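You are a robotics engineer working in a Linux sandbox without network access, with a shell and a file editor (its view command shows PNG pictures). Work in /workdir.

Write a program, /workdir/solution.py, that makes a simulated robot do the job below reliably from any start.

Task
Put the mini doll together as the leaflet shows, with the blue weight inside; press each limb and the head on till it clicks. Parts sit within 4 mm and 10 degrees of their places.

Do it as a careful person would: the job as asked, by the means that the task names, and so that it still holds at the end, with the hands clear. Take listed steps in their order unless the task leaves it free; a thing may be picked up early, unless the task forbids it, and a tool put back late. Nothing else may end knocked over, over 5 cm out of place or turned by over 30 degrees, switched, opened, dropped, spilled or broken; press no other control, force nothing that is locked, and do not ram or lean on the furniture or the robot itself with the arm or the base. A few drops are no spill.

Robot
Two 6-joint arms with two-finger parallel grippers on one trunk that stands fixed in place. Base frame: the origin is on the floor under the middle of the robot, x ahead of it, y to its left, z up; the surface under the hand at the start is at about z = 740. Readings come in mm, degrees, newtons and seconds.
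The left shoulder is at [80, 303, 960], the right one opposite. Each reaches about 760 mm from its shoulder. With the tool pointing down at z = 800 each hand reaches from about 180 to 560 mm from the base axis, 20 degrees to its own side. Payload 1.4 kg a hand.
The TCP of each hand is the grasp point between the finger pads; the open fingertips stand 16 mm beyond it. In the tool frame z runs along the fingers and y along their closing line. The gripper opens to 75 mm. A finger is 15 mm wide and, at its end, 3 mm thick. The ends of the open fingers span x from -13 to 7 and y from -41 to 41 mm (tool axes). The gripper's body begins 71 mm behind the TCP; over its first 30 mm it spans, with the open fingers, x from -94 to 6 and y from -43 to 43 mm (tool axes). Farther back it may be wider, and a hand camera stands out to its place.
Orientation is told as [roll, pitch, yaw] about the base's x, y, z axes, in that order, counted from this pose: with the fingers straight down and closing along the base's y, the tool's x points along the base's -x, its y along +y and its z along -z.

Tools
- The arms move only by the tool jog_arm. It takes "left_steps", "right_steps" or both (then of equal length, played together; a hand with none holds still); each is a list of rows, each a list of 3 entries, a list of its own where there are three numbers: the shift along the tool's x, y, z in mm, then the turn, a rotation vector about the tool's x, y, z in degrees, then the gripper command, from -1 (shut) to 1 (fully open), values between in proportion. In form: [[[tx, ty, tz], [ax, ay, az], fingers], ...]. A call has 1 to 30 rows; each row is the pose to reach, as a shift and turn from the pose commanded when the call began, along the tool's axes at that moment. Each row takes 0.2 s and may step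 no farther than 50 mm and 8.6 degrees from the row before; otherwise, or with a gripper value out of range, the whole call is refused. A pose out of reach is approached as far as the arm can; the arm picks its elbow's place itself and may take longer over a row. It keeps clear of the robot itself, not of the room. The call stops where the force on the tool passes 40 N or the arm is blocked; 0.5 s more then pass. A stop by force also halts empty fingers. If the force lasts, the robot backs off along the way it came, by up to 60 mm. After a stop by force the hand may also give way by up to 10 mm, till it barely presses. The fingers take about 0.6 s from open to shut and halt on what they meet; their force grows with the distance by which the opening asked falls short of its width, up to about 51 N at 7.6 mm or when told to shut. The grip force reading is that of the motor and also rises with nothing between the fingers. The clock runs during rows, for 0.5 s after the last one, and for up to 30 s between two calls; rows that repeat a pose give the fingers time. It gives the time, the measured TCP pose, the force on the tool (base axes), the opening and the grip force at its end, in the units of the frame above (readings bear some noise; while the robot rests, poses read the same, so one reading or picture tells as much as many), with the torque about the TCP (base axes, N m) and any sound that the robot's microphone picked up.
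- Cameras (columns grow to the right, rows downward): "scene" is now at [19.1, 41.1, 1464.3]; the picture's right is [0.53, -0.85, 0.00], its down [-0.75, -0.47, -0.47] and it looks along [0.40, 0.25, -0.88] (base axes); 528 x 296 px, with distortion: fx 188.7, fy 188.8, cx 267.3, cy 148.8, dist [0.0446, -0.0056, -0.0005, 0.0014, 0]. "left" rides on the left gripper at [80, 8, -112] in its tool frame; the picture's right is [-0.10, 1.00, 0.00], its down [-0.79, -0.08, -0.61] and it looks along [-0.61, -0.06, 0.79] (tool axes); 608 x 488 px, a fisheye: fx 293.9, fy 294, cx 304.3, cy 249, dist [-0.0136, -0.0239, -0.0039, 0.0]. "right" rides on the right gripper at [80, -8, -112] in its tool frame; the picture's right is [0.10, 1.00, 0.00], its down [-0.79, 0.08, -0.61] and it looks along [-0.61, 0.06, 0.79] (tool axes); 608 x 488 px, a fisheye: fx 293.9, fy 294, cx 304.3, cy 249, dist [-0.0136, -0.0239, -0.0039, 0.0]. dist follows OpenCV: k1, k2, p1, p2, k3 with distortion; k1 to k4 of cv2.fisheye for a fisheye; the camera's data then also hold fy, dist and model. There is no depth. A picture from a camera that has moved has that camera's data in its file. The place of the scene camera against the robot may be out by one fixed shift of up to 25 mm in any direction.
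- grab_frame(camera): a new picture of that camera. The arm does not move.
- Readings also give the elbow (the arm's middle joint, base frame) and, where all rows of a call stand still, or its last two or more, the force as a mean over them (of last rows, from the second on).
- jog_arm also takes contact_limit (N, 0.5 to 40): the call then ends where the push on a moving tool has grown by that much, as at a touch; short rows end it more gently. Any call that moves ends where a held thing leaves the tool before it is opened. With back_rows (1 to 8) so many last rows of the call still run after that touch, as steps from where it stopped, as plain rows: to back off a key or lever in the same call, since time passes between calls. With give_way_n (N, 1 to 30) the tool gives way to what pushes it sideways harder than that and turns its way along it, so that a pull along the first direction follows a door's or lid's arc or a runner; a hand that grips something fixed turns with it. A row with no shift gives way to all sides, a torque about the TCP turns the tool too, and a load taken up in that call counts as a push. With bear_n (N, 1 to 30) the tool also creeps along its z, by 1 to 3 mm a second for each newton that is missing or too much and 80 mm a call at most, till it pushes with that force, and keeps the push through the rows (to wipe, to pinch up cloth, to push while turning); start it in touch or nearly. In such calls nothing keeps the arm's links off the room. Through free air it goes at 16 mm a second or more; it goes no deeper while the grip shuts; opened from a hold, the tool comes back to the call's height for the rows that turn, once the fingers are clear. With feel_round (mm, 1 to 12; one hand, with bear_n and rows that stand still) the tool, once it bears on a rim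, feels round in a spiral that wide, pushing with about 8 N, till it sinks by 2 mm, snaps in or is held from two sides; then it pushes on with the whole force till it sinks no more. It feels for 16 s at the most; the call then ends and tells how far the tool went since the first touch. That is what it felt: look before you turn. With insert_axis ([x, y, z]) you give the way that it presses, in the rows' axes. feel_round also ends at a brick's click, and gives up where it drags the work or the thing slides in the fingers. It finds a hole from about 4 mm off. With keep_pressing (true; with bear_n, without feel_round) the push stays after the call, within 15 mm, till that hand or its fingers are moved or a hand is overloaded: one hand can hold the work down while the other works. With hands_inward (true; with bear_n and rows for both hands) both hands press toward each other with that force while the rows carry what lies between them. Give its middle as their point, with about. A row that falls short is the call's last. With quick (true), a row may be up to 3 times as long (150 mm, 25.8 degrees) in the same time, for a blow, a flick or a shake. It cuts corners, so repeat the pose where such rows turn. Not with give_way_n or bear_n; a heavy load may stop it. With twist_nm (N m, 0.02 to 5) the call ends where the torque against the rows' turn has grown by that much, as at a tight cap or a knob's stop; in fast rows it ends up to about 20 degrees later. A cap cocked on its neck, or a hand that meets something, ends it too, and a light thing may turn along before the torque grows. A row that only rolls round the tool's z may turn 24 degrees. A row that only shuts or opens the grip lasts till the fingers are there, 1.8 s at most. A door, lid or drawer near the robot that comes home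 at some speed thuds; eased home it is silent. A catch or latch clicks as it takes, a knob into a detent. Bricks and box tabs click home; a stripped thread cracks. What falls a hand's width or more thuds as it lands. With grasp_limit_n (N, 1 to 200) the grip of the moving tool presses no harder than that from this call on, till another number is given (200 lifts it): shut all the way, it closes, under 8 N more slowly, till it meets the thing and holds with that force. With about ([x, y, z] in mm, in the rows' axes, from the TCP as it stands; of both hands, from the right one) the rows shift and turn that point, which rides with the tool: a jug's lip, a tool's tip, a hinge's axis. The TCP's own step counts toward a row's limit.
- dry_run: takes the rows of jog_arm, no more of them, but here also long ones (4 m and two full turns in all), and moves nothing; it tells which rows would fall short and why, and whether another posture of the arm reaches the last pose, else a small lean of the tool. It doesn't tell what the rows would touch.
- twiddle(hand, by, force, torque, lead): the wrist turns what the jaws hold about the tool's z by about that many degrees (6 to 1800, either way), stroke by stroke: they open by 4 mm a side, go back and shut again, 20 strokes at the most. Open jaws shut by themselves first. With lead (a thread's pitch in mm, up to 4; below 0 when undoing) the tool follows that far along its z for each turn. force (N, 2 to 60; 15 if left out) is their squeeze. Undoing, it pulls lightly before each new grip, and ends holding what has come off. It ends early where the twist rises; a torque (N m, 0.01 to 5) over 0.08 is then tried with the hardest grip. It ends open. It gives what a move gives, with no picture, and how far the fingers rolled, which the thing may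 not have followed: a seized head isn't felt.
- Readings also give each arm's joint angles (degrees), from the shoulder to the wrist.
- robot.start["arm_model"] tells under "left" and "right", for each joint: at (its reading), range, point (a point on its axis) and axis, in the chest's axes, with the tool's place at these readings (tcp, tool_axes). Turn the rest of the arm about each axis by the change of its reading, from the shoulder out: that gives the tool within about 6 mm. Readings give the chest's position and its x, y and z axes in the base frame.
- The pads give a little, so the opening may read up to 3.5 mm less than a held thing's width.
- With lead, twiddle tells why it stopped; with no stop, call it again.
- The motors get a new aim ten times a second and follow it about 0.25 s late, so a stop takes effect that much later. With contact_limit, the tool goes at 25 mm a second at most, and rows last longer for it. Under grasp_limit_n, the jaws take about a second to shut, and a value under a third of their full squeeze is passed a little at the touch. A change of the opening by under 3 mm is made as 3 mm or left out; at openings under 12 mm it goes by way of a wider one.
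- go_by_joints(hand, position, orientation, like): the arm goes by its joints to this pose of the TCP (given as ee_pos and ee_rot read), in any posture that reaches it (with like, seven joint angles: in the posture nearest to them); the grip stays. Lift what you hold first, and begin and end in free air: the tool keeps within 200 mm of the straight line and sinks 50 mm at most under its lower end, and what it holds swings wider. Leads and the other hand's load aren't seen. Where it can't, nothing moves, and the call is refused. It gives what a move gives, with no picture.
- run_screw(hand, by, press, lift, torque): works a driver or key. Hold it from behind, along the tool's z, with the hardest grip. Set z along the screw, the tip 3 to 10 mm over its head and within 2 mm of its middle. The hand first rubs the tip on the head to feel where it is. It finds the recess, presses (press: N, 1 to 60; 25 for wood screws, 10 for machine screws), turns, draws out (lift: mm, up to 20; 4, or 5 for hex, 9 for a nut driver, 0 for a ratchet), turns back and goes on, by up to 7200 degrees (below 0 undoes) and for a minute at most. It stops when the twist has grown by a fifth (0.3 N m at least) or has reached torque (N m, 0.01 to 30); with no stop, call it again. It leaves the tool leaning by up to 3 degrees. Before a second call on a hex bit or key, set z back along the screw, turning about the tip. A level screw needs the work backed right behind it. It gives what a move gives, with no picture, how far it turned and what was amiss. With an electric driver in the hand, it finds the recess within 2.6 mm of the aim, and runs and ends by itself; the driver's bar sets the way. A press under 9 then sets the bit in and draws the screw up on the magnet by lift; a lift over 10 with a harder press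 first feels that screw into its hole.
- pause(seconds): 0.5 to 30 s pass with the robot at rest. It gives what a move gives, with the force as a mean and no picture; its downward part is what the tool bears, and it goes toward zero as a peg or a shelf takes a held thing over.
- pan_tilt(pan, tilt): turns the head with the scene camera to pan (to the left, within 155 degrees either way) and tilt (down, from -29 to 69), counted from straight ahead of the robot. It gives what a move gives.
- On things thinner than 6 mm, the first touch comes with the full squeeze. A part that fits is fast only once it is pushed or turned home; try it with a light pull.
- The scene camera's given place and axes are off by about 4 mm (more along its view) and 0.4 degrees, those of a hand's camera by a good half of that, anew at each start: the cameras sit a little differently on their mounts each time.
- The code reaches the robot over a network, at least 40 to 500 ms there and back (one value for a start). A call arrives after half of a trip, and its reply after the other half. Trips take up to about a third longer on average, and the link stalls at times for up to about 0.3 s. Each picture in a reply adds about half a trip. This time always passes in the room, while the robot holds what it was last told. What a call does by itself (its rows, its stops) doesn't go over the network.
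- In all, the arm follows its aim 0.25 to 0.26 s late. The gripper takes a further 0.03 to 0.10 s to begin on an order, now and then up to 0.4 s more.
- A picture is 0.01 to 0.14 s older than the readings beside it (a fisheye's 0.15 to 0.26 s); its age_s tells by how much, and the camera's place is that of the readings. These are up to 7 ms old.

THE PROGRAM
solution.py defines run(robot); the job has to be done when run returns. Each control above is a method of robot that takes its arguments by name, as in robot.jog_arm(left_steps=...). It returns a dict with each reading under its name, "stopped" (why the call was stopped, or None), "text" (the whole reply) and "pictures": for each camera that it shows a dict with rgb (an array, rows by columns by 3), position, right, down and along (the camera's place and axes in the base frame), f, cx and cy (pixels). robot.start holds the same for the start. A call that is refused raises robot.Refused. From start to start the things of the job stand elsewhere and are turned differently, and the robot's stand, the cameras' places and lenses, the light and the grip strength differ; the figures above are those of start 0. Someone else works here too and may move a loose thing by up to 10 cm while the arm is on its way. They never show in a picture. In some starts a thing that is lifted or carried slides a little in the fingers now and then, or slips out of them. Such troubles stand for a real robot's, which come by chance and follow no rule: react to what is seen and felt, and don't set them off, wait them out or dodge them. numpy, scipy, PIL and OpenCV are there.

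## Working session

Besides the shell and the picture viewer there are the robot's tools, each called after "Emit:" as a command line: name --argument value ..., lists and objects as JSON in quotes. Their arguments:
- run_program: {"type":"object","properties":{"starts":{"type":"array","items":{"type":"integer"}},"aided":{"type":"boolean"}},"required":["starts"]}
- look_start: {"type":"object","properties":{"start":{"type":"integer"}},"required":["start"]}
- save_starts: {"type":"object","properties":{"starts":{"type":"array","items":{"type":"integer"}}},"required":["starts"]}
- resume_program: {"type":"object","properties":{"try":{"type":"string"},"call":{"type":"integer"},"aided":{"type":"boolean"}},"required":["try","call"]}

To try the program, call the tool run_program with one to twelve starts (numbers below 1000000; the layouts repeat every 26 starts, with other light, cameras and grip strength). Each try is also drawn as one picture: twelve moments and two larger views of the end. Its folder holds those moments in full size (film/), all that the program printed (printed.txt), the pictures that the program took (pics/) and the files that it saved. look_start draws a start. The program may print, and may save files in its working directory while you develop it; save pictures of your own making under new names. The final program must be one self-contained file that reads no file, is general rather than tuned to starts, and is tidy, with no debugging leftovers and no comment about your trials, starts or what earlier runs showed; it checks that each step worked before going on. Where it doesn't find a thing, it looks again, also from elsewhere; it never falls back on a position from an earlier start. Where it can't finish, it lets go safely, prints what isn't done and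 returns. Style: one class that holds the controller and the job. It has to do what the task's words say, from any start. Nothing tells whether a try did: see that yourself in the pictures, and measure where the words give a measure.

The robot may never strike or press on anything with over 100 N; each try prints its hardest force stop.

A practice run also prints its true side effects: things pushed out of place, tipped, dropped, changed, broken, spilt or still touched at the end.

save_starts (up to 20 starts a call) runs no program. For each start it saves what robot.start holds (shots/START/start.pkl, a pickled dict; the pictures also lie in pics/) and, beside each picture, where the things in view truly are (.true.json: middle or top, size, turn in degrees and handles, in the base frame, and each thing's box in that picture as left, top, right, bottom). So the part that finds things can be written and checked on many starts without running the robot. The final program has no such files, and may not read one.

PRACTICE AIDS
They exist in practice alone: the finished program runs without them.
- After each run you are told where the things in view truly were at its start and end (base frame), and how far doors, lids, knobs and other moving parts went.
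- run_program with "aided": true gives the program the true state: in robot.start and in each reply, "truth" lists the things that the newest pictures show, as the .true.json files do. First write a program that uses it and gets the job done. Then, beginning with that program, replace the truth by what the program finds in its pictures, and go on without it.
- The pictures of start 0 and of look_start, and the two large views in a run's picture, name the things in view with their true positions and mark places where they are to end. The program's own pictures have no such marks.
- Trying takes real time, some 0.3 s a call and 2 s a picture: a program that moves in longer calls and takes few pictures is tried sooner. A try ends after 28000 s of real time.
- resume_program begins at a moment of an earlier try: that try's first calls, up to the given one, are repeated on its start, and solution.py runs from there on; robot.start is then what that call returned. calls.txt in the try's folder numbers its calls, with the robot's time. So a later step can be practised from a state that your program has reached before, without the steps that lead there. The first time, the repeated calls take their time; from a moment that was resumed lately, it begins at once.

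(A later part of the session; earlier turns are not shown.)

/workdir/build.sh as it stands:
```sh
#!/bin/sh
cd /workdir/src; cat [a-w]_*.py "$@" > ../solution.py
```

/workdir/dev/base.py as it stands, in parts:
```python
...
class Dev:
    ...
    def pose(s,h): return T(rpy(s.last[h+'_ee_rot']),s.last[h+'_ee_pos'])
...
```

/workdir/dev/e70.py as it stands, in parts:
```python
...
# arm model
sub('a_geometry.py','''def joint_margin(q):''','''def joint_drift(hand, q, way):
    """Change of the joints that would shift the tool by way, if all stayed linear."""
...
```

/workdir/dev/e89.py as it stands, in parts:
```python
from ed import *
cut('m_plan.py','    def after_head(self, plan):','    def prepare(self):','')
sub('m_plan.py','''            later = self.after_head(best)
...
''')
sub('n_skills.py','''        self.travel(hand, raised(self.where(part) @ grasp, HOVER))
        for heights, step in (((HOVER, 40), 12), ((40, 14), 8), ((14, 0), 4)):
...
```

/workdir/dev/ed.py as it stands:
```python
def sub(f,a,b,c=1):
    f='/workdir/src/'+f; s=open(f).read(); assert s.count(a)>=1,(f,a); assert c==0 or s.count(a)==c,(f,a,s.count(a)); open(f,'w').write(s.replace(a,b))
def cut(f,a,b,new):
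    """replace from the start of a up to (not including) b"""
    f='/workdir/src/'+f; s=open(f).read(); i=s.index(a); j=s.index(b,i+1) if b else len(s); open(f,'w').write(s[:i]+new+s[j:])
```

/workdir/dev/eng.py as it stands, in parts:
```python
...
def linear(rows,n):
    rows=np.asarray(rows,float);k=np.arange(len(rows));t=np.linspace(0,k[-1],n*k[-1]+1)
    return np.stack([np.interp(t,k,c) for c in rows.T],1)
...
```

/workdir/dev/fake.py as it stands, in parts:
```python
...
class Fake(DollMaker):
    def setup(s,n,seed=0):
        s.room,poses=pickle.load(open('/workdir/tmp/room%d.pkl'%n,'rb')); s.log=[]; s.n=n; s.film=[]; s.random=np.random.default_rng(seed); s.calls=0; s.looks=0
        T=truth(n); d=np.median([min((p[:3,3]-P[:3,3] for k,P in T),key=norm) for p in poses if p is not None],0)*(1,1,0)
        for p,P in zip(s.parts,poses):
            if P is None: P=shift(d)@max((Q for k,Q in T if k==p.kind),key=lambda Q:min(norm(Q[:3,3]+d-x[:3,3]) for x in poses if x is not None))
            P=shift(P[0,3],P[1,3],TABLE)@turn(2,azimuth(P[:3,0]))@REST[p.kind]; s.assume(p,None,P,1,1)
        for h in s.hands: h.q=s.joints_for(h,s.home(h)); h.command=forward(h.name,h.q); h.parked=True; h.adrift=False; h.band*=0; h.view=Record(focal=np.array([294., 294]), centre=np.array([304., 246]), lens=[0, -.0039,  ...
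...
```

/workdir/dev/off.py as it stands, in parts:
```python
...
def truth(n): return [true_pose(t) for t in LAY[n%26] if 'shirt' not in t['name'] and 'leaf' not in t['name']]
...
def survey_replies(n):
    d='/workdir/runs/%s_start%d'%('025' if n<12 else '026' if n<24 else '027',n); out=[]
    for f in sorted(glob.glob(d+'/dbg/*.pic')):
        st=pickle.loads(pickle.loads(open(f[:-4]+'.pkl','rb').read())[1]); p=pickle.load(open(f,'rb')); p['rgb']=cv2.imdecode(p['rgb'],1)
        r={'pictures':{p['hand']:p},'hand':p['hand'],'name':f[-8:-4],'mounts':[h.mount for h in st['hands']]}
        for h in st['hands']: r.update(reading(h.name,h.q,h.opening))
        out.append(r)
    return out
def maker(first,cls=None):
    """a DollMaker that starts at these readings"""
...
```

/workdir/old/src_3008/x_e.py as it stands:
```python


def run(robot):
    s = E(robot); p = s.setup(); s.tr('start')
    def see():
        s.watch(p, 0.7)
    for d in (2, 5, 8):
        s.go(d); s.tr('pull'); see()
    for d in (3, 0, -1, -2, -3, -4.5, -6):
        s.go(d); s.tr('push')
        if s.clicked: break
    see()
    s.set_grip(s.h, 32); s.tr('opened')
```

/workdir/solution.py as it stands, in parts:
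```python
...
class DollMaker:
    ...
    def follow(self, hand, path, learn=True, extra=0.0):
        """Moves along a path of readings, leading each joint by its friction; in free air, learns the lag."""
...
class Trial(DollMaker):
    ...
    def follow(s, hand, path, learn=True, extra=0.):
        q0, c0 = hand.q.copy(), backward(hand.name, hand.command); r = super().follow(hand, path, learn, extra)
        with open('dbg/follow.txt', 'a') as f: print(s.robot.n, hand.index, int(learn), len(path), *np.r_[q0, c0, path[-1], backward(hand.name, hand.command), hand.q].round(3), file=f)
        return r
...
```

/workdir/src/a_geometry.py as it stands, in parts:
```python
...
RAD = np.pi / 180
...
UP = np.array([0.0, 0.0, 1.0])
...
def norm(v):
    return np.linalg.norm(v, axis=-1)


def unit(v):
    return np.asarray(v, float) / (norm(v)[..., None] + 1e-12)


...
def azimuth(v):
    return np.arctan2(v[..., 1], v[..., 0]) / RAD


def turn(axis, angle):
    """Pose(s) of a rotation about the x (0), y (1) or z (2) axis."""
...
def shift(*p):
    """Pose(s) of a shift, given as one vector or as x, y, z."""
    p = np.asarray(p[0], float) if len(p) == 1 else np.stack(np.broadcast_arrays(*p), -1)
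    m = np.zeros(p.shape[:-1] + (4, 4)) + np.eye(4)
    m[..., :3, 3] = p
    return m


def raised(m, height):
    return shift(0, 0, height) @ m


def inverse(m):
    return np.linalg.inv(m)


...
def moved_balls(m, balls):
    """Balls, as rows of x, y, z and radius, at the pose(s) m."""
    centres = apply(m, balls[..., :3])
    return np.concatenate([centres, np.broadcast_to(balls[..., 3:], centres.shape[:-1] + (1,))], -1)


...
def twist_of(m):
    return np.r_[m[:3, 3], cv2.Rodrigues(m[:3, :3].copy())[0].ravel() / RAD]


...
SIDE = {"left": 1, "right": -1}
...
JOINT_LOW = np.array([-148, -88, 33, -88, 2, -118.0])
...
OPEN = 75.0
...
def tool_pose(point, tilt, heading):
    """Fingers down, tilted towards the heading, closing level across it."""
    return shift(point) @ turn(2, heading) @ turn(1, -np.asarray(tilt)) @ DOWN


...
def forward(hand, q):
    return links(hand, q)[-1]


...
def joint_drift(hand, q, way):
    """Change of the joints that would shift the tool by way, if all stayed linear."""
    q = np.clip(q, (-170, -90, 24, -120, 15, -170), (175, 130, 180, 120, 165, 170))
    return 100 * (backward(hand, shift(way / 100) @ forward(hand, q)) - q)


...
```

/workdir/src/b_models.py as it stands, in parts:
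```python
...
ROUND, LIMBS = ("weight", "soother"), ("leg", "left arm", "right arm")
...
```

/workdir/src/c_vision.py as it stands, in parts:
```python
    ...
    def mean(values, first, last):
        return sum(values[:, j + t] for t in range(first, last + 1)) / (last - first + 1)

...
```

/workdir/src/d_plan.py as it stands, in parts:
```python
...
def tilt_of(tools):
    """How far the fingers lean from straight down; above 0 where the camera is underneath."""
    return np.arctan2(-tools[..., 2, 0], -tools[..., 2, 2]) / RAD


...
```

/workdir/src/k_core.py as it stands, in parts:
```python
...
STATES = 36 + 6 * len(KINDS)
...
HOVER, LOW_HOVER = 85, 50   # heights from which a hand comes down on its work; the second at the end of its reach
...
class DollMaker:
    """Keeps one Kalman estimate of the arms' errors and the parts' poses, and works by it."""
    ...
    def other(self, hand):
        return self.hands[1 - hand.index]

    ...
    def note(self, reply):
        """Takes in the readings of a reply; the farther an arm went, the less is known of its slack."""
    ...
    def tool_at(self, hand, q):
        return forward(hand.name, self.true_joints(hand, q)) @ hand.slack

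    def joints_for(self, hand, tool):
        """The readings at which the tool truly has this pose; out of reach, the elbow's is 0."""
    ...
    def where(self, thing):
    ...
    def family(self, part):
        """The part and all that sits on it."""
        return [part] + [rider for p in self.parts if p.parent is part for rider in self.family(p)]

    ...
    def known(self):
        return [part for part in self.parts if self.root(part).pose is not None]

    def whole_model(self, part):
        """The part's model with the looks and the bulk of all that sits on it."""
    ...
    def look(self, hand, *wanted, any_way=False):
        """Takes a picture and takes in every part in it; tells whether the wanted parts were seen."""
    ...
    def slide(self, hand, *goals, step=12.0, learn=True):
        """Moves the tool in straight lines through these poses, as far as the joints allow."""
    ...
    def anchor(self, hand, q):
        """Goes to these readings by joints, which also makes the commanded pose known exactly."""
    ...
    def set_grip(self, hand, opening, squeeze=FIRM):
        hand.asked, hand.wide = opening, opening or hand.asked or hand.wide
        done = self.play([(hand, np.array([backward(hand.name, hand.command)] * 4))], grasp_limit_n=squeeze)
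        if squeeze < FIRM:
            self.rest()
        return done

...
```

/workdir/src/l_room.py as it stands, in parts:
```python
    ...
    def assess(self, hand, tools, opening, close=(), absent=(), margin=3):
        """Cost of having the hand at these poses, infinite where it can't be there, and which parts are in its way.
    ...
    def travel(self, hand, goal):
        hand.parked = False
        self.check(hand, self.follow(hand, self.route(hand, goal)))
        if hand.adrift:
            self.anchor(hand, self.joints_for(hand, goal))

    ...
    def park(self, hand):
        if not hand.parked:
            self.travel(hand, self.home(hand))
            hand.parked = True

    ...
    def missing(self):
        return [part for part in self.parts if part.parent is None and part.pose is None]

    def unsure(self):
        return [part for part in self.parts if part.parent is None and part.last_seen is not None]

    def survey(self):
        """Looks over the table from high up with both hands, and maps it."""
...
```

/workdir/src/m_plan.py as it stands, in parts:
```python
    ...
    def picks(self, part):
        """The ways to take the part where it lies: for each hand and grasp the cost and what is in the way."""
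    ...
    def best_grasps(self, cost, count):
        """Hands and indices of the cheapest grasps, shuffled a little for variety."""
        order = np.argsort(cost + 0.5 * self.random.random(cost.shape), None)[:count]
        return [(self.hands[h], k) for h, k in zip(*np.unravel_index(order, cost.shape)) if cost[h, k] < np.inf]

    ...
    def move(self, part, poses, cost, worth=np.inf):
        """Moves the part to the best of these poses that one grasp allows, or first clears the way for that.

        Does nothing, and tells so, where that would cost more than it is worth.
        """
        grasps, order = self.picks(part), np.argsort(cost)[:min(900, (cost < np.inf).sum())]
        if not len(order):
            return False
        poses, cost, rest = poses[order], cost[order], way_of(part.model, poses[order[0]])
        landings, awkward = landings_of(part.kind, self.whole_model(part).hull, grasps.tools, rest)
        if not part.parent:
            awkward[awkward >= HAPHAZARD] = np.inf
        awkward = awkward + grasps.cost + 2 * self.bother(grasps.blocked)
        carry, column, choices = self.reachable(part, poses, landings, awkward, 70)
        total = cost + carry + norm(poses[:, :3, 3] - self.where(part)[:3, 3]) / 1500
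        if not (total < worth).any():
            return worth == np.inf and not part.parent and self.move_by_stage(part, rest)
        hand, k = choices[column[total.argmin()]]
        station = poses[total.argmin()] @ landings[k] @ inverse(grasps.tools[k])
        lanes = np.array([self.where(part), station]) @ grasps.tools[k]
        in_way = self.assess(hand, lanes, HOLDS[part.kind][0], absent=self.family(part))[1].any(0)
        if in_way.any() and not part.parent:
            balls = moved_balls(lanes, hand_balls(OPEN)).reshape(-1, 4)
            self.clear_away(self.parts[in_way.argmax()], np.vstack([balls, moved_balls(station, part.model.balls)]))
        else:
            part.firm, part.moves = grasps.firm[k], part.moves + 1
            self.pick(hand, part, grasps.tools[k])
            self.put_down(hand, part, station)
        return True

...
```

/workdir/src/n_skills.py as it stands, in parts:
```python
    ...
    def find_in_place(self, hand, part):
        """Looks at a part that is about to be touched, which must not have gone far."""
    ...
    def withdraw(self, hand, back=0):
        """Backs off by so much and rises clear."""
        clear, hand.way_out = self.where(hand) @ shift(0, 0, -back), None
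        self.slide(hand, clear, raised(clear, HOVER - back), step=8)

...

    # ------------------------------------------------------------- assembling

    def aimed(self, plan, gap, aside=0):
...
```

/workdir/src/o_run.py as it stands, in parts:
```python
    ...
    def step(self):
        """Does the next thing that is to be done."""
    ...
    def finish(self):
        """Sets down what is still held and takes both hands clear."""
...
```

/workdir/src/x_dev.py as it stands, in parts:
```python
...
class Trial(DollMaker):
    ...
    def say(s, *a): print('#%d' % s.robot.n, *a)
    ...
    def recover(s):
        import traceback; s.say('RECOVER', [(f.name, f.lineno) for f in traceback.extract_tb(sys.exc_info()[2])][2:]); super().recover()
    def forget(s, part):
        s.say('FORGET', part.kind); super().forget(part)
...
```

```bash
cd /workdir; cat src/x_e.py src/x_s.py; cat > tmp/x_reach.py <<'E'

def run(robot):
    s = DollMaker(robot); h = s.hands[0]
    s.anchor(h, h.q)
    base = np.array([-5, 45, 45, 40, 90, 0.])
    s.anchor(h, base); print('at', h.q.round(1))
    for q3 in (36, 33, 31, 29, 27, 24, 20, 16):
        q = base + np.array([0, .5, -1, .5, 0, 0]) * (45 - q3)
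        t = twist_of(inverse(h.command) @ forward('left', q))
        r = robot.jog_arm(left_steps=[[t[:3].tolist(), t[3:].tolist(), 1]] * 4); s.note(r); h.command = forward('left', q)
        print('jog', q3, r['left_joint angles'] if 'left_joint angles' in r else h.q.round(1), r['stopped'], [l for l in r['text'].split('\n') if 'reach' in l], norm(forward('left', h.q)[:3, 3] - h.command[:3, 3]).round(1))
    s.anchor(h, base)
    for q3 in (33, 29, 24, 20, 16):
        q = base + np.array([0, .5, -1, .5, 0, 0]) * (45 - q3); h.adrift = True
        s.anchor(h, q); print('joints', q3, h.q.round(1), h.adrift)
        r = robot.jog_arm(left_steps=[[[0, 0, 0], [0, 0, 0], .5]] * 4); s.note(r); print('  then', h.q.round(1), [l for l in r['text'].split('\n') if 'reach' in l])
E
./build.sh ../tmp/x_reach.py
```

```text
class F(E):
    def engage(s, p):
        h = p.hand
        s.slide(h, s.aimed(p, 10), step=4); s.slide(h, s.aimed(p, 5), step=1.5, learn=False); s.watch(p); s.slide(h, s.aimed(p, 1.5), step=1.5, learn=False); s.watch(p, .5); s.tr('engaged')
    def pulse(s, *a):
        r = super().pulse(*a); s.tr('pulsed'); return r


def run(robot):
    s = F(robot); p = s.setup(); p.job.two_handed = True; s.tr('start'); h = p.hand
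    s.slide(h, s.aimed(p, RUN_UP), step=4); s.set_grip(h, 0, 10); s.watch(p, 1.5); s.tr('back')
    s.hold(p); s.tr('held')
    s.press(p); s.tr('pressed')
    s.leave(p); s.tr('left'); s.review(); s.finish()


class E(Trial):
    def look(s, hand, *w, **k): return DollMaker.look(s, hand, *w, **k)
    def setup(s):
        part = s.soother; job = s.jobs[0]; pose = inverse(s.where(s.torso)) @ s.where(part)
        seat = min(job.seats, key=lambda m: norm(twist_of(inverse(m) @ pose)[3:]))
        s.p = Record(hand=part.parent, part=part, job=job, seat=seat, holder=None, watchers=[s.other(part.parent), part.parent])
        s.h = s.p.hand; s.home0 = s.where(s.h); s.out = s.where(s.torso)[:3, :3] @ job.out
        return s.p
    def tr(s, what):
        s.robot.grab_frame(camera=s.h.name)
        T = {t['name'].split()[-1]: t for t in s.robot.truth}
        s.say(what, 'moved %.1f' % ((s.where(s.h)[:3, 3] - s.home0[:3, 3]) @ s.out), 'open %.1f' % s.h.opening, [(k, T[k]['centre'], T[k].get('tilt')) for k in ('torso', 'head', 'soother') if k in T], 'click' * s.clicked)
    def go(s, d, step=1.0):
        s.slide(s.h, shift(s.out * d) @ s.home0, step=step, learn=False)
```

Emit:
run_program --starts '[0]'

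```text
start 0: the program ran to its end; ended at 30 s after 21 calls; force stops 0; side effects: none; picture: runs/058_start0/film.png
truly, at the start (base frame, mm): mini doll torso middle [356.0, 137.0, 788.0], turned 31.0 degrees; body weight middle [318.0, 423.0, 781.0], turned 127.0 degrees; mini doll leg middle [373.0, 279.0, 758.0], turned -21.0 degrees; mini doll leg middle [387.0, -19.0, 758.0], turned 19.0 degrees; mini doll arm middle [528.0, 319.0, 750.0], turned -172.0 degrees; mini doll arm middle [573.0, 56.0, 750.0], turned -159.0 degrees; mini doll head middle [477.0, 162.0, 774.0], turned -143.0 degrees; magnetic soother middle [275.0, 152.0, 748.0], turned -89.0 degrees
truly, at the end (base frame, mm): mini doll torso middle [356.0, 137.0, 788.0], turned 31.0 degrees; body weight middle [318.0, 423.0, 781.0], turned 127.0 degrees; mini doll leg middle [373.0, 279.0, 758.0], turned -21.0 degrees; mini doll leg middle [387.0, -19.0, 758.0], turned 19.0 degrees; mini doll arm middle [528.0, 319.0, 750.0], turned -172.0 degrees; mini doll arm middle [573.0, 56.0, 750.0], turned -159.0 degrees; mini doll head middle [477.0, 162.0, 774.0], turned -143.0 degrees; magnetic soother middle [275.0, 152.0, 748.0], turned -89.0 degrees; leaflet middle [783.0, 202.0, 873.0], turned -77.0 degrees
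at [-5.2 44.  45.8 40.3 90.3 -0.2]
jog 36 [-5.2, 48.2, 0.0, 37.6, 43.6, 90.2, -0.3] None [] 5.7
jog 33 [-5.2, 49.7, 0.0, 34.6, 45.0, 90.2, -0.3] None [] 6.5
jog 31 [-5.2, 51.2, 0.0, 31.5, 46.5, 90.2, -0.3] None [] 6.5
jog 29 [-5.2, 51.8, 0.0, 30.1, 47.3, 90.2, -0.3] None [] 7.1
jog 27 [-5.2, 52.9, 0.0, 28.1, 48.2, 90.2, -0.3] None [] 6.7
jog 24 [-5.2, 54.9, 0.0, 23.9, 50.4, 90.2, -0.3] None [] 7.3
jog 20 [-5.2, 56.7, 0.0, 20.4, 52.2, 90.2, -0.2] None [] 7.1
jog 16 [-5.2, 57.3, 0.0, 19.1, 52.7, 90.2, -0.2] None [] 7.5
joints 33 [-5.2 49.9 33.6 45.2 90.2 -0.2] False
  then [-5.1 50.9 32.8 46.  90.2 -0.2] []
joints 29 [-5.1 52.  29.9 47.3 90.3 -0.2] False
  then [-5.1 52.1 29.5 47.6 90.3 -0.2] []
joints 24 [-5.1 54.6 24.8 50.  90.3 -0.2] False
  then [-5.1 54.7 24.5 50.1 90.3 -0.2] []
joints 20 [-5.1 56.8 20.5 52.1 90.2 -0.2] False
  then [-5.1 56.4 21.1 51.7 90.3 -0.2] []
joints 16 [-5.2 56.8 20.5 51.8 90.2 -0.2] False
  then [-5.1 57.2 19.7 52.2 90.3 -0.2] []
```

```bash
cd /workdir; grep -H "^JOINT_LOW" runs/0*_start*/solution.py | awk -F: '{print $2, $1}' | awk '{k=$5; if(k!=p) print; p=k}' | head; grep -n "JOINT_LOW" dev/e*.py | head; grep -h "out of reach\|falls short\|fell short" runs/0[2-5]*/printed.txt | sed 's/^#[0-9]* //' | cut -c1-200 | sort | uniq -c | sort -rn | head -8; cat > dev/w12.py <<'E'
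from off import *
import re
# lowest elbow readings reached, with lag
R=[]
for d in sorted(glob.glob('/workdir/runs/0[2-5]*/dbg/follow.txt')):
    try: a=np.loadtxt(d,ndmin=2)
    except Exception: continue
    if a.shape[1]!=34: continue
    for r in a:
        if r[18]<40: R.append((d.split('/')[3],int(r[0]),int(r[1]),r[18].round(1),r[24].round(1),r[30].round(1)))
R.sort(key=lambda r:r[3]); print(len(R)); print(*R[:25],sep='\n')
E
cd dev; python w12.py
```

```text
JOINT_LOW = np.array([-148, -88, 18, -88, 2, -118.0]) runs/009_start13/solution.py
JOINT_LOW = np.array([-148, -88, 33, -88, 2, -118.0]) runs/039_start0/solution.py
dev/e70.py:156:                self.anchor(hand, np.clip(hand.q, JOINT_LOW + 2, JOINT_HIGH - 2))
      3 jog_arm ["left hand out of reach, approached as far as the arm can: row 2 (row 2: the arm would meet the robot's body; short by 5.0 mm and 0.0 degrees)"]
      2 jog_arm ['left hand out of reach, approached as far as the arm can: row 1 (row 1: joint 4 at its end (1 is at the shoulder); short by 19.0 mm and 0.0 degrees)']
      2 jog_arm ["left hand out of reach, approached as far as the arm can: row 2 (row 2: the arm would meet the robot's body; short by 9.0 mm and 0.0 degrees)"]
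      2 jog_arm ["left hand out of reach, approached as far as the arm can: row 2 (row 2: the arm would meet the robot's body; short by 8.0 mm and 1.0 degrees)"]
      2 jog_arm ["left hand out of reach, approached as far as the arm can: row 2 (row 2: the arm would meet the robot's body; short by 10.0 mm and 1.0 degrees)"]
      1 right hand out of reach, approached as far as the arm can: row 2 (row 2: joint 4 at its end (1 is at the shoulder); short by 29.0 mm and 2.0 degrees)
      1 left hand out of reach, approached as far as the arm can: row 3 (row 3: joint 4 at its end (1 is at the shoulder); short by 15.0 mm and 2.0 degrees)
      1 jog_arm ['right hand out of reach, approached as far as the arm can: row 16 (row 16: the arm would meet the other arm; short by 39.0 mm and 6.0 degrees)']
221
('046_start1', 254, 1, np.float64(0.0), np.float64(33.5), np.float64(34.5))
('046_start1', 304, 0, np.float64(0.0), np.float64(33.5), np.float64(32.2))
('057_start147', 415, 1, np.float64(0.0), np.float64(33.5), np.float64(34.0))
('046_start6', 173, 1, np.float64(4.5), np.float64(33.5), np.float64(33.3))
('040_start24', 390, 0, np.float64(12.7), np.float64(33.5), np.float64(37.8))
('040_start24', 394, 0, np.float64(12.7), np.float64(33.5), np.float64(33.4))
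('036_start24', 439, 0, np.float64(12.8), np.float64(34.3), np.float64(34.3))
('040_start24', 386, 0, np.float64(12.8), np.float64(33.5), np.float64(34.1))
('040_start24', 418, 0, np.float64(12.8), np.float64(33.5), np.float64(34.0))
('040_start24', 430, 0, np.float64(12.8), np.float64(33.5), np.float64(36.4))
('040_start24', 440, 0, np.float64(12.8), np.float64(38.6), np.float64(38.6))
('040_start8', 449, 1, np.float64(12.8), np.float64(33.5), np.float64(34.7))
('045_start5', 691, 1, np.float64(12.8), np.float64(33.5), np.float64(34.8))
('036_start8', 309, 0, np.float64(13.2), np.float64(18.5), np.float64(18.1))
('036_start8', 487, 1, np.float64(13.2), np.float64(18.5), np.float64(22.2))
('036_start8', 489, 1, np.float64(13.2), np.float64(18.5), np.float64(17.8))
('036_start8', 319, 0, np.float64(13.3), np.float64(18.5), np.float64(14.8))
('040_start4', 455, 0, np.float64(13.3), np.float64(33.5), np.float64(33.4))
('040_start4', 485, 0, np.float64(13.3), np.float64(33.5), np.float64(33.5))
('040_start4', 490, 0, np.float64(13.3), np.float64(46.7), np.float64(32.1))
('040_start4', 493, 0, np.float64(13.3), np.float64(48.7), np.float64(35.1))
('040_start4', 496, 0, np.float64(13.3), np.float64(47.2), np.float64(32.9))
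('040_start4', 499, 0, np.float64(13.3), np.float64(48.3), np.float64(34.4))
('040_start4', 502, 0, np.float64(13.3), np.float64(49.4), np.float64(36.0))
('040_start4', 505, 0, np.float64(13.3), np.float64(49.0), np.float64(35.5))
```

```bash
cd /workdir/dev; export OMP_NUM_THREADS=1 OPENBLAS_NUM_THREADS=1; cat > w11.py <<'E'
from fake import *
s=maker(survey_replies(0)[0],Fake); ims=[]
for n,i in ((5,1),(7,5),(14,5),(17,7),(21,5)):
    s.setup(n); out=[]; T=truth(n); p=s.parts[i]
    Q=min((Q for k,Q in T if k==p.kind),key=lambda Q:norm(Q[:3,3]-p.pose[:3,3]),default=None)
    if Q is not None: p.pose[:2,3]=Q[:2,3]
    s.setbacks=5; P=p.pose.copy()
    for h in s.hands:
      for o in (0,-2,-3.5):
        h.offsets=np.array([0,0,.5,o,0,0.]); u=unit(np.array([60,300*SIDE[h.name],740])-P[:3,3])*(1,1,0)
        for d in range(-30,80,2):
            p.pose=shift(u*d)@P; g=s.picks(p)
            if np.isfinite(g.cost[h.index]).any(): break
        k=g.cost[h.index].argmin(); t=p.pose@g.tools[k]
        out.append((h.name[0],o,d,int(tilt_of(t)),g.tools[k][:3,3].round().tolist()) if o==-3.5 else d)
    print(n,p.kind,P[:2,3].round(),azimuth(P[:3,0]).round(),out,flush=True)
E
python w11.py
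```

```text
5 head [703. -42.] 15.0 [8, 18, ('l', -3.5, 26, 59, [-5.0, 6.0, 44.0]), -26, -16, ('r', -3.5, -8, 59, [-7.0, 0.0, 44.0])]
7 left arm [705. -28.] -59.0 [42, 52, ('l', -3.5, 60, 52, [2.0, -2.0, 10.0]), -12, -2, ('r', -3.5, 8, 48, [35.0, -44.0, 12.0])]
14 left arm [725. -18.] -97.0 [42, 50, ('l', -3.5, 58, 48, [35.0, -44.0, 12.0]), -10, 0, ('r', -3.5, 8, 48, [39.0, -43.0, 12.0])]
17 soother [698.  48.] -0.0 [-10, -2, ('l', -3.5, 8, 52, [-9.0, 2.0, 23.0]), 28, 38, ('r', -3.5, 46, 52, [-8.0, -5.0, 23.0])]
21 left arm [689.  13.] -97.0 [-6, 2, ('l', -3.5, 10, 48, [35.0, -44.0, 12.0]), -30, -20, ('r', -3.5, -12, 48, [39.0, -43.0, 12.0])]
```

```bash
cd /workdir; cat > tmp/x_reach.py <<'E'

def run(robot):
    global JOINT_LOW
    s = DollMaker(robot); s.survey(); JOINT_LOW[2] = 18
    for h, swing in ((s.hands[0], 22), (s.hands[1], 25)):
        def pose(q3):
            L = 516 * np.cos((q3 - 13.8) / 2 * RAD); e = np.arcsin(150 / L) / RAD
            q2 = 90 - e - (q3 - 13.8) * .489
            return np.array([swing, q2, q3, -30 - q2 - q3 + 180, 90, 0.])
        s.travel(h, s.tool_at(h, pose(90)))
        for q3 in (90, 75, 60, 75, 60): s.follow(h, np.linspace(h.q, pose(q3), 4)[1:]); s.look(h)
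        print(h.name, 'offsets', h.offsets.round(2))
        keep = [(p.pose.copy()) for p in s.parts], s.covariance.copy(), h.offsets.copy(), h.slack.copy(), h.mount.copy()
        for q3 in (60, 50, 44, 38, 34, 30, 26, 23, 20, 30, 44, 60):
            s.follow(h, np.linspace(h.q, pose(q3), 4)[1:])
            for p, P in zip(s.parts, keep[0]): p.pose = P.copy()
            h.offsets, h.slack, h.mount = (x.copy() for x in keep[2:])
            s.covariance = np.eye(STATES) * 1e-4; k = h.slot.start + 6; s.covariance[k:k + 6, k:k + 6] = np.diag([6, 3, 6, 1, 1, 1.]) ** 2
            lin = forward(h.name, h.q + h.offsets); model = s.where(h)
            s.look(h); s.look(h); seen = s.where(h); R = turn(2, swing * SIDE[h.name])[:3, :3]
            print(h.q.round(1), 'model', (R @ (model - lin)[:3, 3]).round(1), 'seen', (R @ (seen - lin)[:3, 3]).round(1), sum(bool(p.fit and p.fit.good) for p in s.parts))
        for p, P in zip(s.parts, keep[0]): p.pose = P.copy()
        s.covariance, h.offsets, h.slack, h.mount = (x.copy() for x in keep[1:])
        s.park(h)
E
./build.sh ../tmp/x_reach.py; cd dev; python - <<'E'
from off import *
for d in sorted(glob.glob('/workdir/runs/05[67]_*')):
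    f=sorted(glob.glob(d+'/dbg/P*.pkl')); st=pickle.loads(pickle.loads(open(f[-1],'rb').read())[1]); print(d[-8:],[h.offsets[3].round(1) for h in st['hands']],end='; ')
E
```

```text
6_start1 [np.float64(-1.9), np.float64(1.0)]; start118 [np.float64(0.8), np.float64(2.9)]; start127 [np.float64(-0.3), np.float64(-0.4)]; start132 [np.float64(-2.8), np.float64(2.8)]; start136 [np.float64(3.3), np.float64(-3.3)]; start146 [np.float64(2.0), np.float64(3.0)]; start127 [np.float64(-0.6), np.float64(1.0)]; start133 [np.float64(1.1), np.float64(-1.2)]; start141 [np.float64(-3.4), np.float64(1.4)]; start142 [np.float64(3.4), np.float64(-0.8)]; start143 [np.float64(0.5), np.float64(0.9)]; start145 [np.float64(1.7), np.float64(0.3)]; start147 [np.float64(-2.5), np.float64(1.9)]; start148 [np.float64(3.2), np.float64(-2.9)]; start150 [np.float64(2.5), np.float64(3.3)]; start151 [np.float64(-2.4), np.float64(3.3)]; start152 [np.float64(2.8), np.float64(-1.9)]; start155 [np.float64(0.7), np.float64(1.8)]; 
```

Emit:
run_program --starts '[147]'

```text
start 147: the program ran to its end; ended at 217 s after 182 calls; force stops 0; side effects: none; picture: runs/059_start147/film.png
truly, at the start (base frame, mm): mini doll torso middle [558.0, 302.0, 788.0], turned 166.0 degrees; body weight middle [714.0, 120.0, 781.0], turned -61.0 degrees; mini doll leg middle [459.0, 165.0, 758.0], turned 11.0 degrees; mini doll leg middle [548.0, -65.0, 758.0], turned 6.0 degrees; mini doll arm middle [536.0, 87.0, 750.0], turned -175.0 degrees; mini doll arm middle [682.0, -130.0, 750.0], turned 170.0 degrees; mini doll head middle [563.0, -190.0, 774.0], turned -154.0 degrees; magnetic soother middle [698.0, 48.0, 748.0], turned -76.0 degrees; pink baby t-shirt middle [633.0,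 -550.0, 742.0], its own corners (two of the hem, then the upper outer ends) [[466.0, -703.0, 742.0], [438.0, -435.0, 745.0], [699.0, -333.0, 743.0], [743.0, -749.0, 743.0]], the middle of its top edge [793.0, -533.0, 742.0], 100% lying open
truly, at the end (base frame, mm): mini doll torso middle [558.0, 302.0, 788.0], turned 166.0 degrees; body weight middle [714.0, 120.0, 781.0], turned -61.0 degrees; mini doll leg middle [459.0, 165.0, 758.0], turned 11.0 degrees; mini doll leg middle [548.0, -65.0, 758.0], turned 6.0 degrees; mini doll arm middle [536.0, 87.0, 750.0], turned -175.0 degrees; mini doll arm middle [682.0, -130.0, 750.0], turned 170.0 degrees; mini doll head middle [563.0, -190.0, 774.0], turned -154.0 degrees; magnetic soother middle [698.0, 48.0, 748.0], turned -76.0 degrees
left offsets [-0.95  0.3  -0.09 -1.98 -2.56 -2.4 ]
[21.9 49.1 59.6 41.1 90.   0. ] model [-8.7 -2.8  0.2] seen [-9.  -4.7 -0.6] 6
[22.1 54.1 51.1 44.9 90.   0. ] model [-8.8 -2.8  0.2] seen [-8.8 -2.8  0.2] 6
[21.9 57.9 43.9 48.5 90.  -0. ] model [-9.1 -2.8  0.1] seen [-8.9 -5.1 -0.1] 6
[22.1 61.1 37.7 51.5 90.   0. ] model [-9.5 -2.8 -0. ] seen [-9.2 -3.  -0. ] 5
[21.9 63.6 32.8 53.8 90.  -0. ] model [-10.1  -2.8  -0.2] seen [-9.4 -5.7 -0.2] 5
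[22.1 65.6 29.9 55.2 90.   0. ] model [-10.8  -2.8  -0.4] seen [-9.6 -3.4 -0.5] 5
[21.9 68.9 21.7 59.3 90.   0. ] model [-12.8  -2.8  -1.2] seen [-9.8 -5.3 -0.5] 5
[22.1 68.2 21.9 59.  90.  -0. ] model [-12.8  -2.8  -1.3] seen [-10.3  -3.6  -0.9] 5
[21.9 70.6 19.3 60.3 90.   0. ] model [-11.3  -2.9  -0.8] seen [-8.9 -5.4 -0.2] 5
[22.1 63.9 32.2 53.5 90.  -0. ] model [-10.3  -2.8  -0.3] seen [-9.7 -3.7 -0.5] 5
[21.9 57.7 45.2 47.6 90.   0. ] model [-9.  -2.8  0.1] seen [-8.7 -5.1 -0.9] 6
[22.1 49.4 59.7 41.4 90.  -0. ] model [-8.7 -2.7  0.2] seen [-8.8 -3.2 -0.6] 6
right offsets [-0.11  0.31  0.09  1.82 -0.04  0.89]
[24.8 49.  60.1 40.2 89.9 -0.1] model [ 5.7 -4.4 -1.2] seen [ 5.6 -2.3 -1.2] 7
[25.  53.9 51.2 44.8 90.1  0.1] model [ 5.5 -4.4 -1.2] seen [ 5.6 -4.2 -1.4] 7
[25.  57.3 44.8 47.8 90.   0. ] model [ 5.4 -4.4 -1.3] seen [ 5.4 -4.  -1.4] 7
[25.  60.9 37.8 51.3 90.  -0. ] model [ 5.  -4.4 -1.4] seen [ 4.9 -3.5 -1.8] 7
[25.1 63.2 33.7 53.2 90.  -0. ] model [ 4.6 -4.4 -1.5] seen [ 4.6 -4.5 -1.8] 7
[24.8 64.9 30.4 54.8 90.   0. ] model [ 4.  -4.4 -1.7] seen [ 4.2 -2.1 -2. ] 6
[25.  67.1 25.9 57.  90.   0. ] model [ 2.4 -4.4 -2.1] seen [ 3.  -4.1 -2.1] 6
[25.  68.6 23.1 58.5 90.  -0. ] model [ 0.4 -4.4 -2.7] seen [ 1.8 -3.6 -2.6] 6
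[25.  69.6 21.1 59.3 90.   0. ] model [-0.9 -4.4 -2.9] seen [ 1.1 -3.3 -2.8] 6
[25.  64.9 29.8 55.3 90.  -0. ] model [ 3.9 -4.4 -1.7] seen [ 3.5 -4.2 -3.1] 7
[24.9 57.3 45.3 47.8 90.   0.1] model [ 5.4 -4.4 -1.3] seen [ 4.8 -2.4 -2.4] 7
[25.1 49.7 59.4 41.8 90.  -0. ] model [ 5.6 -4.4 -1.2] seen [ 5.2 -4.4 -2.5] 8
```

```bash
cd /workdir/dev; export OMP_NUM_THREADS=1 OPENBLAS_NUM_THREADS=1; cat > e90.py <<'E'
from ed import *
sub('a_geometry.py','''    """Change of the joints that would shift the tool by way, if all stayed linear."""
    q = np.clip(q, (-170, -90, 24, -120, 15, -170), (175, 130, 180, 120, 165, 170))
''','''    """Change of the joints that would shift the tool by way, if all stayed linear; it is damped at full stretch."""
    q = np.clip(q, (-170, -90, 19, -120, 15, -170), (175, 130, 180, 120, 165, 170))
    q[..., 2] += 24 / (q[..., 2] - 13.8)
''')
sub('m_plan.py','''        grasps, order = self.picks(part), np.argsort(cost)[:min(900, (cost < np.inf).sum())]
        if not len(order):
            return False
''','''        grasps, order = self.picks(part), np.argsort(cost)[:min(900, (cost < np.inf).sum())]
        if (grasps.cost == np.inf).all():
            return worth == np.inf and self.setbacks > 2 and self.fetch(part)
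        if not len(order):
            return False
''')
sub('n_skills.py','''    # ------------------------------------------------------------- assembling
''','''    def fetch(self, part):
        """Draws a part nearer that no grasp reaches, under the shut fingertips of a hand that lies on its side."""
        balls = moved_balls(self.where(part), self.whole_model(part).balls)
        tops = balls[:, None, None, :3] + (balls[:, None, None, 3:] + 9) * UP
        tools = tool_pose(tops, np.array([50, 56, 62])[:, None], np.arange(-90, 91, 10))
        tools = (tools[..., None, :, :] @ turn(2, (90, -90)) @ shift(-2, 0, -7)).reshape(-1, 4, 4)
        lanes = np.array([tools, shift(-40 * unit(tools[:, :3, 2] * (1 - UP))) @ tools])
        costs = []
        for hand in self.hands:
            cost, blocked = self.assess(hand, lanes, 0, self.family(part))
            costs.append(cost[0] + 3 * blocked.any((0, 2)) + norm(tools[:, :3, 3] - balls[:, :3].mean(0)) / 40
                         + norm(self.joints_for(hand, tools)[:, 4:5] - 90) / 30)
        for hand, k in self.best_grasps(np.array(costs), 1):
            start, end = inverse(self.where(part)) @ lanes[:, k]
            self.park(self.other(hand))
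            hand.asked = 0
            for height in (LOW_HOVER, 15):
                self.travel(hand, raised(self.where(part) @ start, height))
                self.find_in_place(hand, part)
            self.slide(hand, *raised(self.where(part) @ np.array([start, end]), -16), step=3, learn=False)
            self.forget(part)
            self.withdraw(hand)
            self.set_grip(hand, OPEN)
            return True
        return False

    # ------------------------------------------------------------- assembling
''')
E
python e90.py; cat > ../tmp/x_f.py <<'E'

def run(robot):
    s = Trial(robot); s.survey()
    for part in sorted([p for p in s.known() if p.kind in LIMBS + ('soother',)], key=lambda p: -s.where(p)[0, 3])[:3]:
        for k in range(2):
            try:
                a = s.where(part); s.say('FETCH', part.kind, twist_of(a), s.fetch(part))
                while s.missing() or s.unsure(): s.step()
                s.say('MOVED', twist_of(s.where(part)) - twist_of(a))
            except Setback as e:
                s.say('Setback', e); s.recover()
    s.finish()
_run = run
def run(robot):
    os.makedirs('dbg', exist_ok=True); out = sys.stdout; sys.stdout = open('dbg/log.txt', 'w', 1)
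    try: _run(robot)
    finally: sys.stdout = out
E
cd ..; ./build.sh x_dev.py ../tmp/x_f.py
```

```text
(no output)
```

Emit:
run_program --starts '[147,14,7]'

```text
start 147: the program ran to its end; ended at 362 s after 161 calls; force stops 0; side effects: none; picture: runs/060_start147/film.png
truly, at the start (base frame, mm): mini doll torso middle [558.0, 302.0, 788.0], turned 166.0 degrees; body weight middle [714.0, 120.0, 781.0], turned -61.0 degrees; mini doll leg middle [459.0, 165.0, 758.0], turned 11.0 degrees; mini doll leg middle [548.0, -65.0, 758.0], turned 6.0 degrees; mini doll arm middle [536.0, 87.0, 750.0], turned -175.0 degrees; mini doll arm middle [682.0, -130.0, 750.0], turned 170.0 degrees; mini doll head middle [563.0, -190.0, 774.0], turned -154.0 degrees; magnetic soother middle [698.0, 48.0, 748.0], turned -76.0 degrees; pink baby t-shirt middle [633.0, -550.0, 742.0], its own corners (two of the hem, then the upper outer ends) [[466.0, -703.0, 742.0], [438.0, -435.0, 745.0], [699.0, -333.0, 743.0], [743.0, -749.0, 743.0]], the middle of its top edge [793.0, -533.0, 742.0], 100% lying open
truly, at the end (base frame, mm): mini doll torso middle [558.0, 302.0, 788.0], turned 166.0 degrees; body weight middle [714.0, 120.0, 781.0], turned -61.0 degrees; mini doll leg middle [459.0, 165.0, 758.0], turned 11.0 degrees; mini doll leg middle [537.0, -80.0, 752.0], turned -119.0 degrees; mini doll arm middle [536.0, 87.0, 750.0], turned -175.0 degrees; mini doll arm middle [647.0, -138.0, 750.0], turned -177.0 degrees; mini doll head middle [563.0, -190.0, 774.0], turned -154.0 degrees; magnetic soother middle [633.0, 64.0, 748.0], turned -78.0 degrees

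start 14: the program ran to its end; ended at 403 s after 163 calls; force stops 0; side effects: none; picture: runs/060_start14/film.png
truly, at the start (base frame, mm): mini doll torso middle [545.0, -193.0, 788.0], turned 166.0 degrees; body weight middle [744.0, 110.0, 781.0], turned -93.0 degrees; mini doll leg middle [498.0, 246.0, 758.0], turned 13.0 degrees; mini doll leg middle [524.0, 6.0, 758.0], turned -5.0 degrees; mini doll arm middle [625.0, 155.0, 750.0], turned 153.0 degrees; mini doll arm middle [703.0, -38.0, 750.0], turned 174.0 degrees; mini doll head middle [503.0, 100.0, 774.0], turned 76.0 degrees; magnetic soother middle [672.0, -137.0, 748.0], turned -150.0 degrees
truly, at the end (base frame, mm): mini doll torso middle [544.0, -196.0, 788.0], turned 157.0 degrees; body weight middle [744.0, 110.0, 781.0], turned -93.0 degrees; mini doll leg middle [498.0, 246.0, 758.0], turned 13.0 degrees; mini doll leg middle [524.0, 6.0, 758.0], turned -5.0 degrees; mini doll arm middle [588.0, 163.0, 750.0], turned 150.0 degrees; mini doll arm middle [693.0, -38.0, 750.0], turned 175.0 degrees; mini doll head middle [503.0, 100.0, 774.0], turned 76.0 degrees; magnetic soother middle [672.0, -137.0, 748.0], turned -150.0 degrees

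start 7: the program ran to its end; ended at 370 s after 145 calls; force stops 0; side effects: none; picture: runs/060_start7/film.png
truly, at the start (base frame, mm): mini doll torso middle [534.0, 263.0, 788.0], turned 5.0 degrees; body weight middle [709.0, 36.0, 781.0], turned -56.0 degrees; mini doll leg middle [474.0, 166.0, 758.0], turned -1.0 degrees; mini doll leg middle [496.0, -18.0, 758.0], turned -1.0 degrees; mini doll arm middle [630.0, 239.0, 750.0], turned 154.0 degrees; mini doll arm middle [700.0, -58.0, 750.0], turned -148.0 degrees; mini doll head middle [681.0, -245.0, 774.0], turned -63.0 degrees; pink baby t-shirt middle [633.0, -550.0, 742.0], its own corners (two of the hem, then the upper outer ends) [[466.0, -703.0, 742.0], [438.0, -435.0, 745.0], [699.0, -333.0, 743.0], [743.0, -749.0, 743.0]], the middle of its top edge [793.0, -533.0, 742.0], 100% lying open
truly, at the end (base frame, mm): mini doll torso middle [534.0, 263.0, 788.0], turned 5.0 degrees; body weight middle [709.0, 36.0, 781.0], turned -56.0 degrees; mini doll leg middle [474.0, 166.0, 758.0], turned -1.0 degrees; mini doll leg middle [496.0, -18.0, 758.0], turned -1.0 degrees; mini doll arm middle [630.0, 239.0, 750.0], turned 154.0 degrees; mini doll arm middle [640.0, -56.0, 750.0], turned -143.0 degrees; mini doll head middle [681.0, -245.0, 774.0], turned -63.0 degrees; magnetic soother middle [542.0, -85.0, 748.0], turned 108.0 degrees
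```

```bash
cd /workdir; for d in runs/060*; do echo $d; grep -E "FETCH|MOVED|Setback|STOP|jog_arm|RECOV" $d/dbg/log.txt | cut -c1-170; done
```

```text
runs/060_start14
#47 FETCH left arm [723.98 -23.04 752.37   5.62   0.84 -95.89] True
#59 MOVED [-9.4   1.61 -0.09 -0.05 -0.54  0.85]
#70 FETCH left arm [714.59 -21.43 752.28   5.56   0.3  -95.04] True
#80 MOVED [-1.03 -1.04  0.08  0.17 -0.94  0.27]
#90 FETCH soother [ 670.57 -140.68  740.04    0.03    0.01    0.31] True
#103 MOVED [-0.57 -0.56 -0.03 -0.03 -0.    0.2 ]
#113 FETCH soother [ 670.01 -141.24  740.02   -0.01    0.01    0.52] True
#123 MOVED [ 0.16  0.61 -0.13  0.01 -0.02  0.1 ]
#133 FETCH right arm [633.2  121.78 752.12  -4.43   1.79  62.96] True
#143 MOVED [-30.06   5.71   0.03  -0.62  -1.21  -1.83]
#151 FETCH right arm [603.14 127.49 752.15  -5.06   0.57  61.14] True
#162 MOVED [-10.     3.62   0.17   0.25   1.04  -2.2 ]
runs/060_start147
#49 FETCH left arm [ 704.18 -112.03  752.35    5.48    0.32  -99.06] True
#59 MOVED [-37.26  -2.88  -0.13   0.04  -0.69   9.89]
#68 FETCH left arm [ 666.92 -114.91  752.22    5.52   -0.37  -89.17] True
#78 MOVED [-1.98 -0.66 -0.08 -1.02  0.45  2.65]
#90 FETCH soother [696.46  48.12 739.94   0.01   0.01   0.09] True
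#98 MOVED [-33.18   7.2   -0.02  -0.    -0.02   0.01]
#107 FETCH soother [663.28  55.32 739.92   0.01  -0.02   0.1 ] True
#118 MOVED [-32.47   9.59   0.07  -0.     0.02   0.03]
#129 FETCH leg [587.46 -64.94 753.84   1.28  -0.78 179.34] True
#139 MOVED [-12.04 -21.64   0.79 -14.58 -59.48 -31.34]
#148 FETCH leg [575.42 -86.58 754.63 -13.3  -60.26 148.01] True
#159 MOVED [ -2.58  -8.37   1.64 -19.97 -51.09 -32.88]
runs/060_start7
#46 FETCH left arm [703.18 -33.1  752.31   4.66   2.27 -58.05] True
#55 MOVED [-33.96 -13.57  -0.1   -0.6   -2.15   1.81]
#66 FETCH left arm [669.22 -46.67 752.21   4.07   0.11 -56.25] True
#76 MOVED [-28.47  14.43   0.05   0.55   2.32   3.82]
#83 Setback the right arm is not where it was
#83 RECOVER [('find_in_place', 1978)]
#87 Setback the right arm is lost
#87 RECOVER []
#101 FETCH soother [605.82 -74.08 740.12  -0.07   0.03  -0.26] True
#125 MOVED [-34.06  -3.65  -0.14   0.06  -0.03   0.03]
#133 FETCH soother [571.75 -77.73 739.99  -0.    -0.    -0.23] True
#143 MOVED [-31.88 -11.9    0.04   0.01   0.02  -0.22]
```

```bash
cd /workdir/dev; python - <<'E'
from ed import *
sub('n_skills.py','''np.array([start, end]), -16), step=3, learn=False)
''','''np.array([start, end]), -25), step=3, learn=False)
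            self.setbacks += 1
''')
E
cd ..; sed -i "s/if p.kind in LIMBS + ('soother',)\]/if p.kind in ('left arm', 'right arm', 'soother')]/; s/\[:3\]:/[:2]:/" tmp/x_f.py; ./build.sh x_dev.py ../tmp/x_f.py
```

```text
(no output)
```

Emit:
run_program --starts '[14,21]'

```text
start 14: the program ran to its end; ended at 296 s after 121 calls; force stops 0; side effects: none; picture: runs/061_start14/film.png
truly, at the start (base frame, mm): mini doll torso middle [545.0, -193.0, 788.0], turned 166.0 degrees; body weight middle [744.0, 110.0, 781.0], turned -93.0 degrees; mini doll leg middle [498.0, 246.0, 758.0], turned 13.0 degrees; mini doll leg middle [524.0, 6.0, 758.0], turned -5.0 degrees; mini doll arm middle [625.0, 155.0, 750.0], turned 153.0 degrees; mini doll arm middle [703.0, -38.0, 750.0], turned 174.0 degrees; mini doll head middle [503.0, 100.0, 774.0], turned 76.0 degrees; magnetic soother middle [672.0, -137.0, 748.0], turned -150.0 degrees
truly, at the end (base frame, mm): mini doll torso middle [543.0, -195.0, 788.0], turned 159.0 degrees; body weight middle [744.0, 110.0, 781.0], turned -93.0 degrees; mini doll leg middle [498.0, 246.0, 758.0], turned 13.0 degrees; mini doll leg middle [524.0, 6.0, 758.0], turned -5.0 degrees; mini doll arm middle [625.0, 155.0, 750.0], turned 153.0 degrees; mini doll arm middle [697.0, -40.0, 750.0], turned 174.0 degrees; mini doll head middle [503.0, 100.0, 774.0], turned 76.0 degrees; magnetic soother middle [672.0, -137.0, 748.0], turned -150.0 degrees; pink baby t-shirt middle [633.0, -500.0, 742.0], its own corners (two of the hem, then the upper outer ends) [[466.0, -653.0, 742.0], [438.0, -385.0, 745.0], [699.0, -283.0, 743.0], [743.0, -699.0, 743.0]], the middle of its top edge [793.0, -483.0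, 742.0], 100% lying open

start 21: the program ran to its end; ended at 352 s after 138 calls; force stops 0; side effects: none; picture: runs/061_start21/film.png
truly, at the start (base frame, mm): mini doll torso middle [506.0, 93.0, 788.0], turned -83.0 degrees; body weight middle [469.0, -15.0, 781.0], turned 50.0 degrees; mini doll leg middle [543.0, 250.0, 758.0], turned 23.0 degrees; mini doll leg middle [621.0, -152.0, 758.0], turned 6.0 degrees; mini doll arm middle [697.0, 153.0, 750.0], turned 170.0 degrees; mini doll arm middle [666.0, -6.0, 750.0], turned 172.0 degrees; mini doll head middle [548.0, -301.0, 774.0], turned -120.0 degrees; magnetic soother middle [590.0, 63.0, 748.0], turned -84.0 degrees; pink baby t-shirt middle [633.0, -550.0, 742.0], its own corners (two of the hem, then the upper outer ends) [[466.0, -703.0, 742.0], [438.0, -435.0, 745.0], [699.0, -333.0, 743.0], [743.0, -749.0, 743.0]], the middle of its top edge [793.0, -533.0, 742.0], 100% lying open
truly, at the end (base frame, mm): mini doll torso middle [506.0, 93.0, 788.0], turned -83.0 degrees; body weight middle [469.0, -15.0, 781.0], turned 50.0 degrees; mini doll leg middle [543.0, 250.0, 758.0], turned 23.0 degrees; mini doll leg middle [621.0, -152.0, 758.0], turned 6.0 degrees; mini doll arm middle [630.0, 164.0, 750.0], turned 166.0 degrees; mini doll arm middle [607.0, -43.0, 750.0], turned 179.0 degrees; mini doll head middle [548.0, -301.0, 774.0], turned -120.0 degrees; magnetic soother middle [590.0, 63.0, 748.0], turned -84.0 degrees
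```

```bash
cd /workdir; for d in runs/061*; do echo $d; grep -E "FETCH|MOVED|Setback|STOP|jog_arm|RECOV" $d/dbg/log.txt | cut -c1-170; done
```

```text
runs/061_start14
#47 FETCH left arm [725.23 -31.11 752.27   5.63   0.77 -96.26] True
#60 MOVED [-4.95  0.47  0.01 -0.1  -0.28  0.32]
#71 FETCH left arm [720.27 -30.64 752.28   5.53   0.49 -95.94] True
#79 MOVED [-0.45  0.05  0.13  0.2  -0.86 -0.37]
#89 FETCH soother [ 671.02 -146.74  740.09    0.01   -0.01    0.46] True
#101 MOVED [-0.02 -0.36 -0.07 -0.    0.02  0.  ]
#111 FETCH soother [ 671.   -147.09  740.02    0.01    0.01    0.46] True
#120 MOVED [ 0.37  0.92 -0.13 -0.   -0.01 -0.29]
runs/061_start21
#49 FETCH right arm [709.45 128.59 752.22  -5.37   1.16  78.78] True
#59 MOVED [-37.1    6.93   0.08   0.74  -1.35  -3.99]
#68 FETCH right arm [672.34 135.52 752.31  -4.63  -0.19  74.79] True
#78 MOVED [-30.28   3.25   0.06  -0.04   0.6    0.79]
#91 FETCH left arm [686.47  14.36 752.31   5.59   0.43 -96.74] True
#111 MOVED [-33.08 -14.81   0.04  -1.55  -1.58  -0.34]
#124 FETCH left arm [653.39  -0.45 752.35   4.03  -1.14 -97.08] True
#136 MOVED [-27.82 -20.31  -0.24   0.54   0.37   6.64]
```

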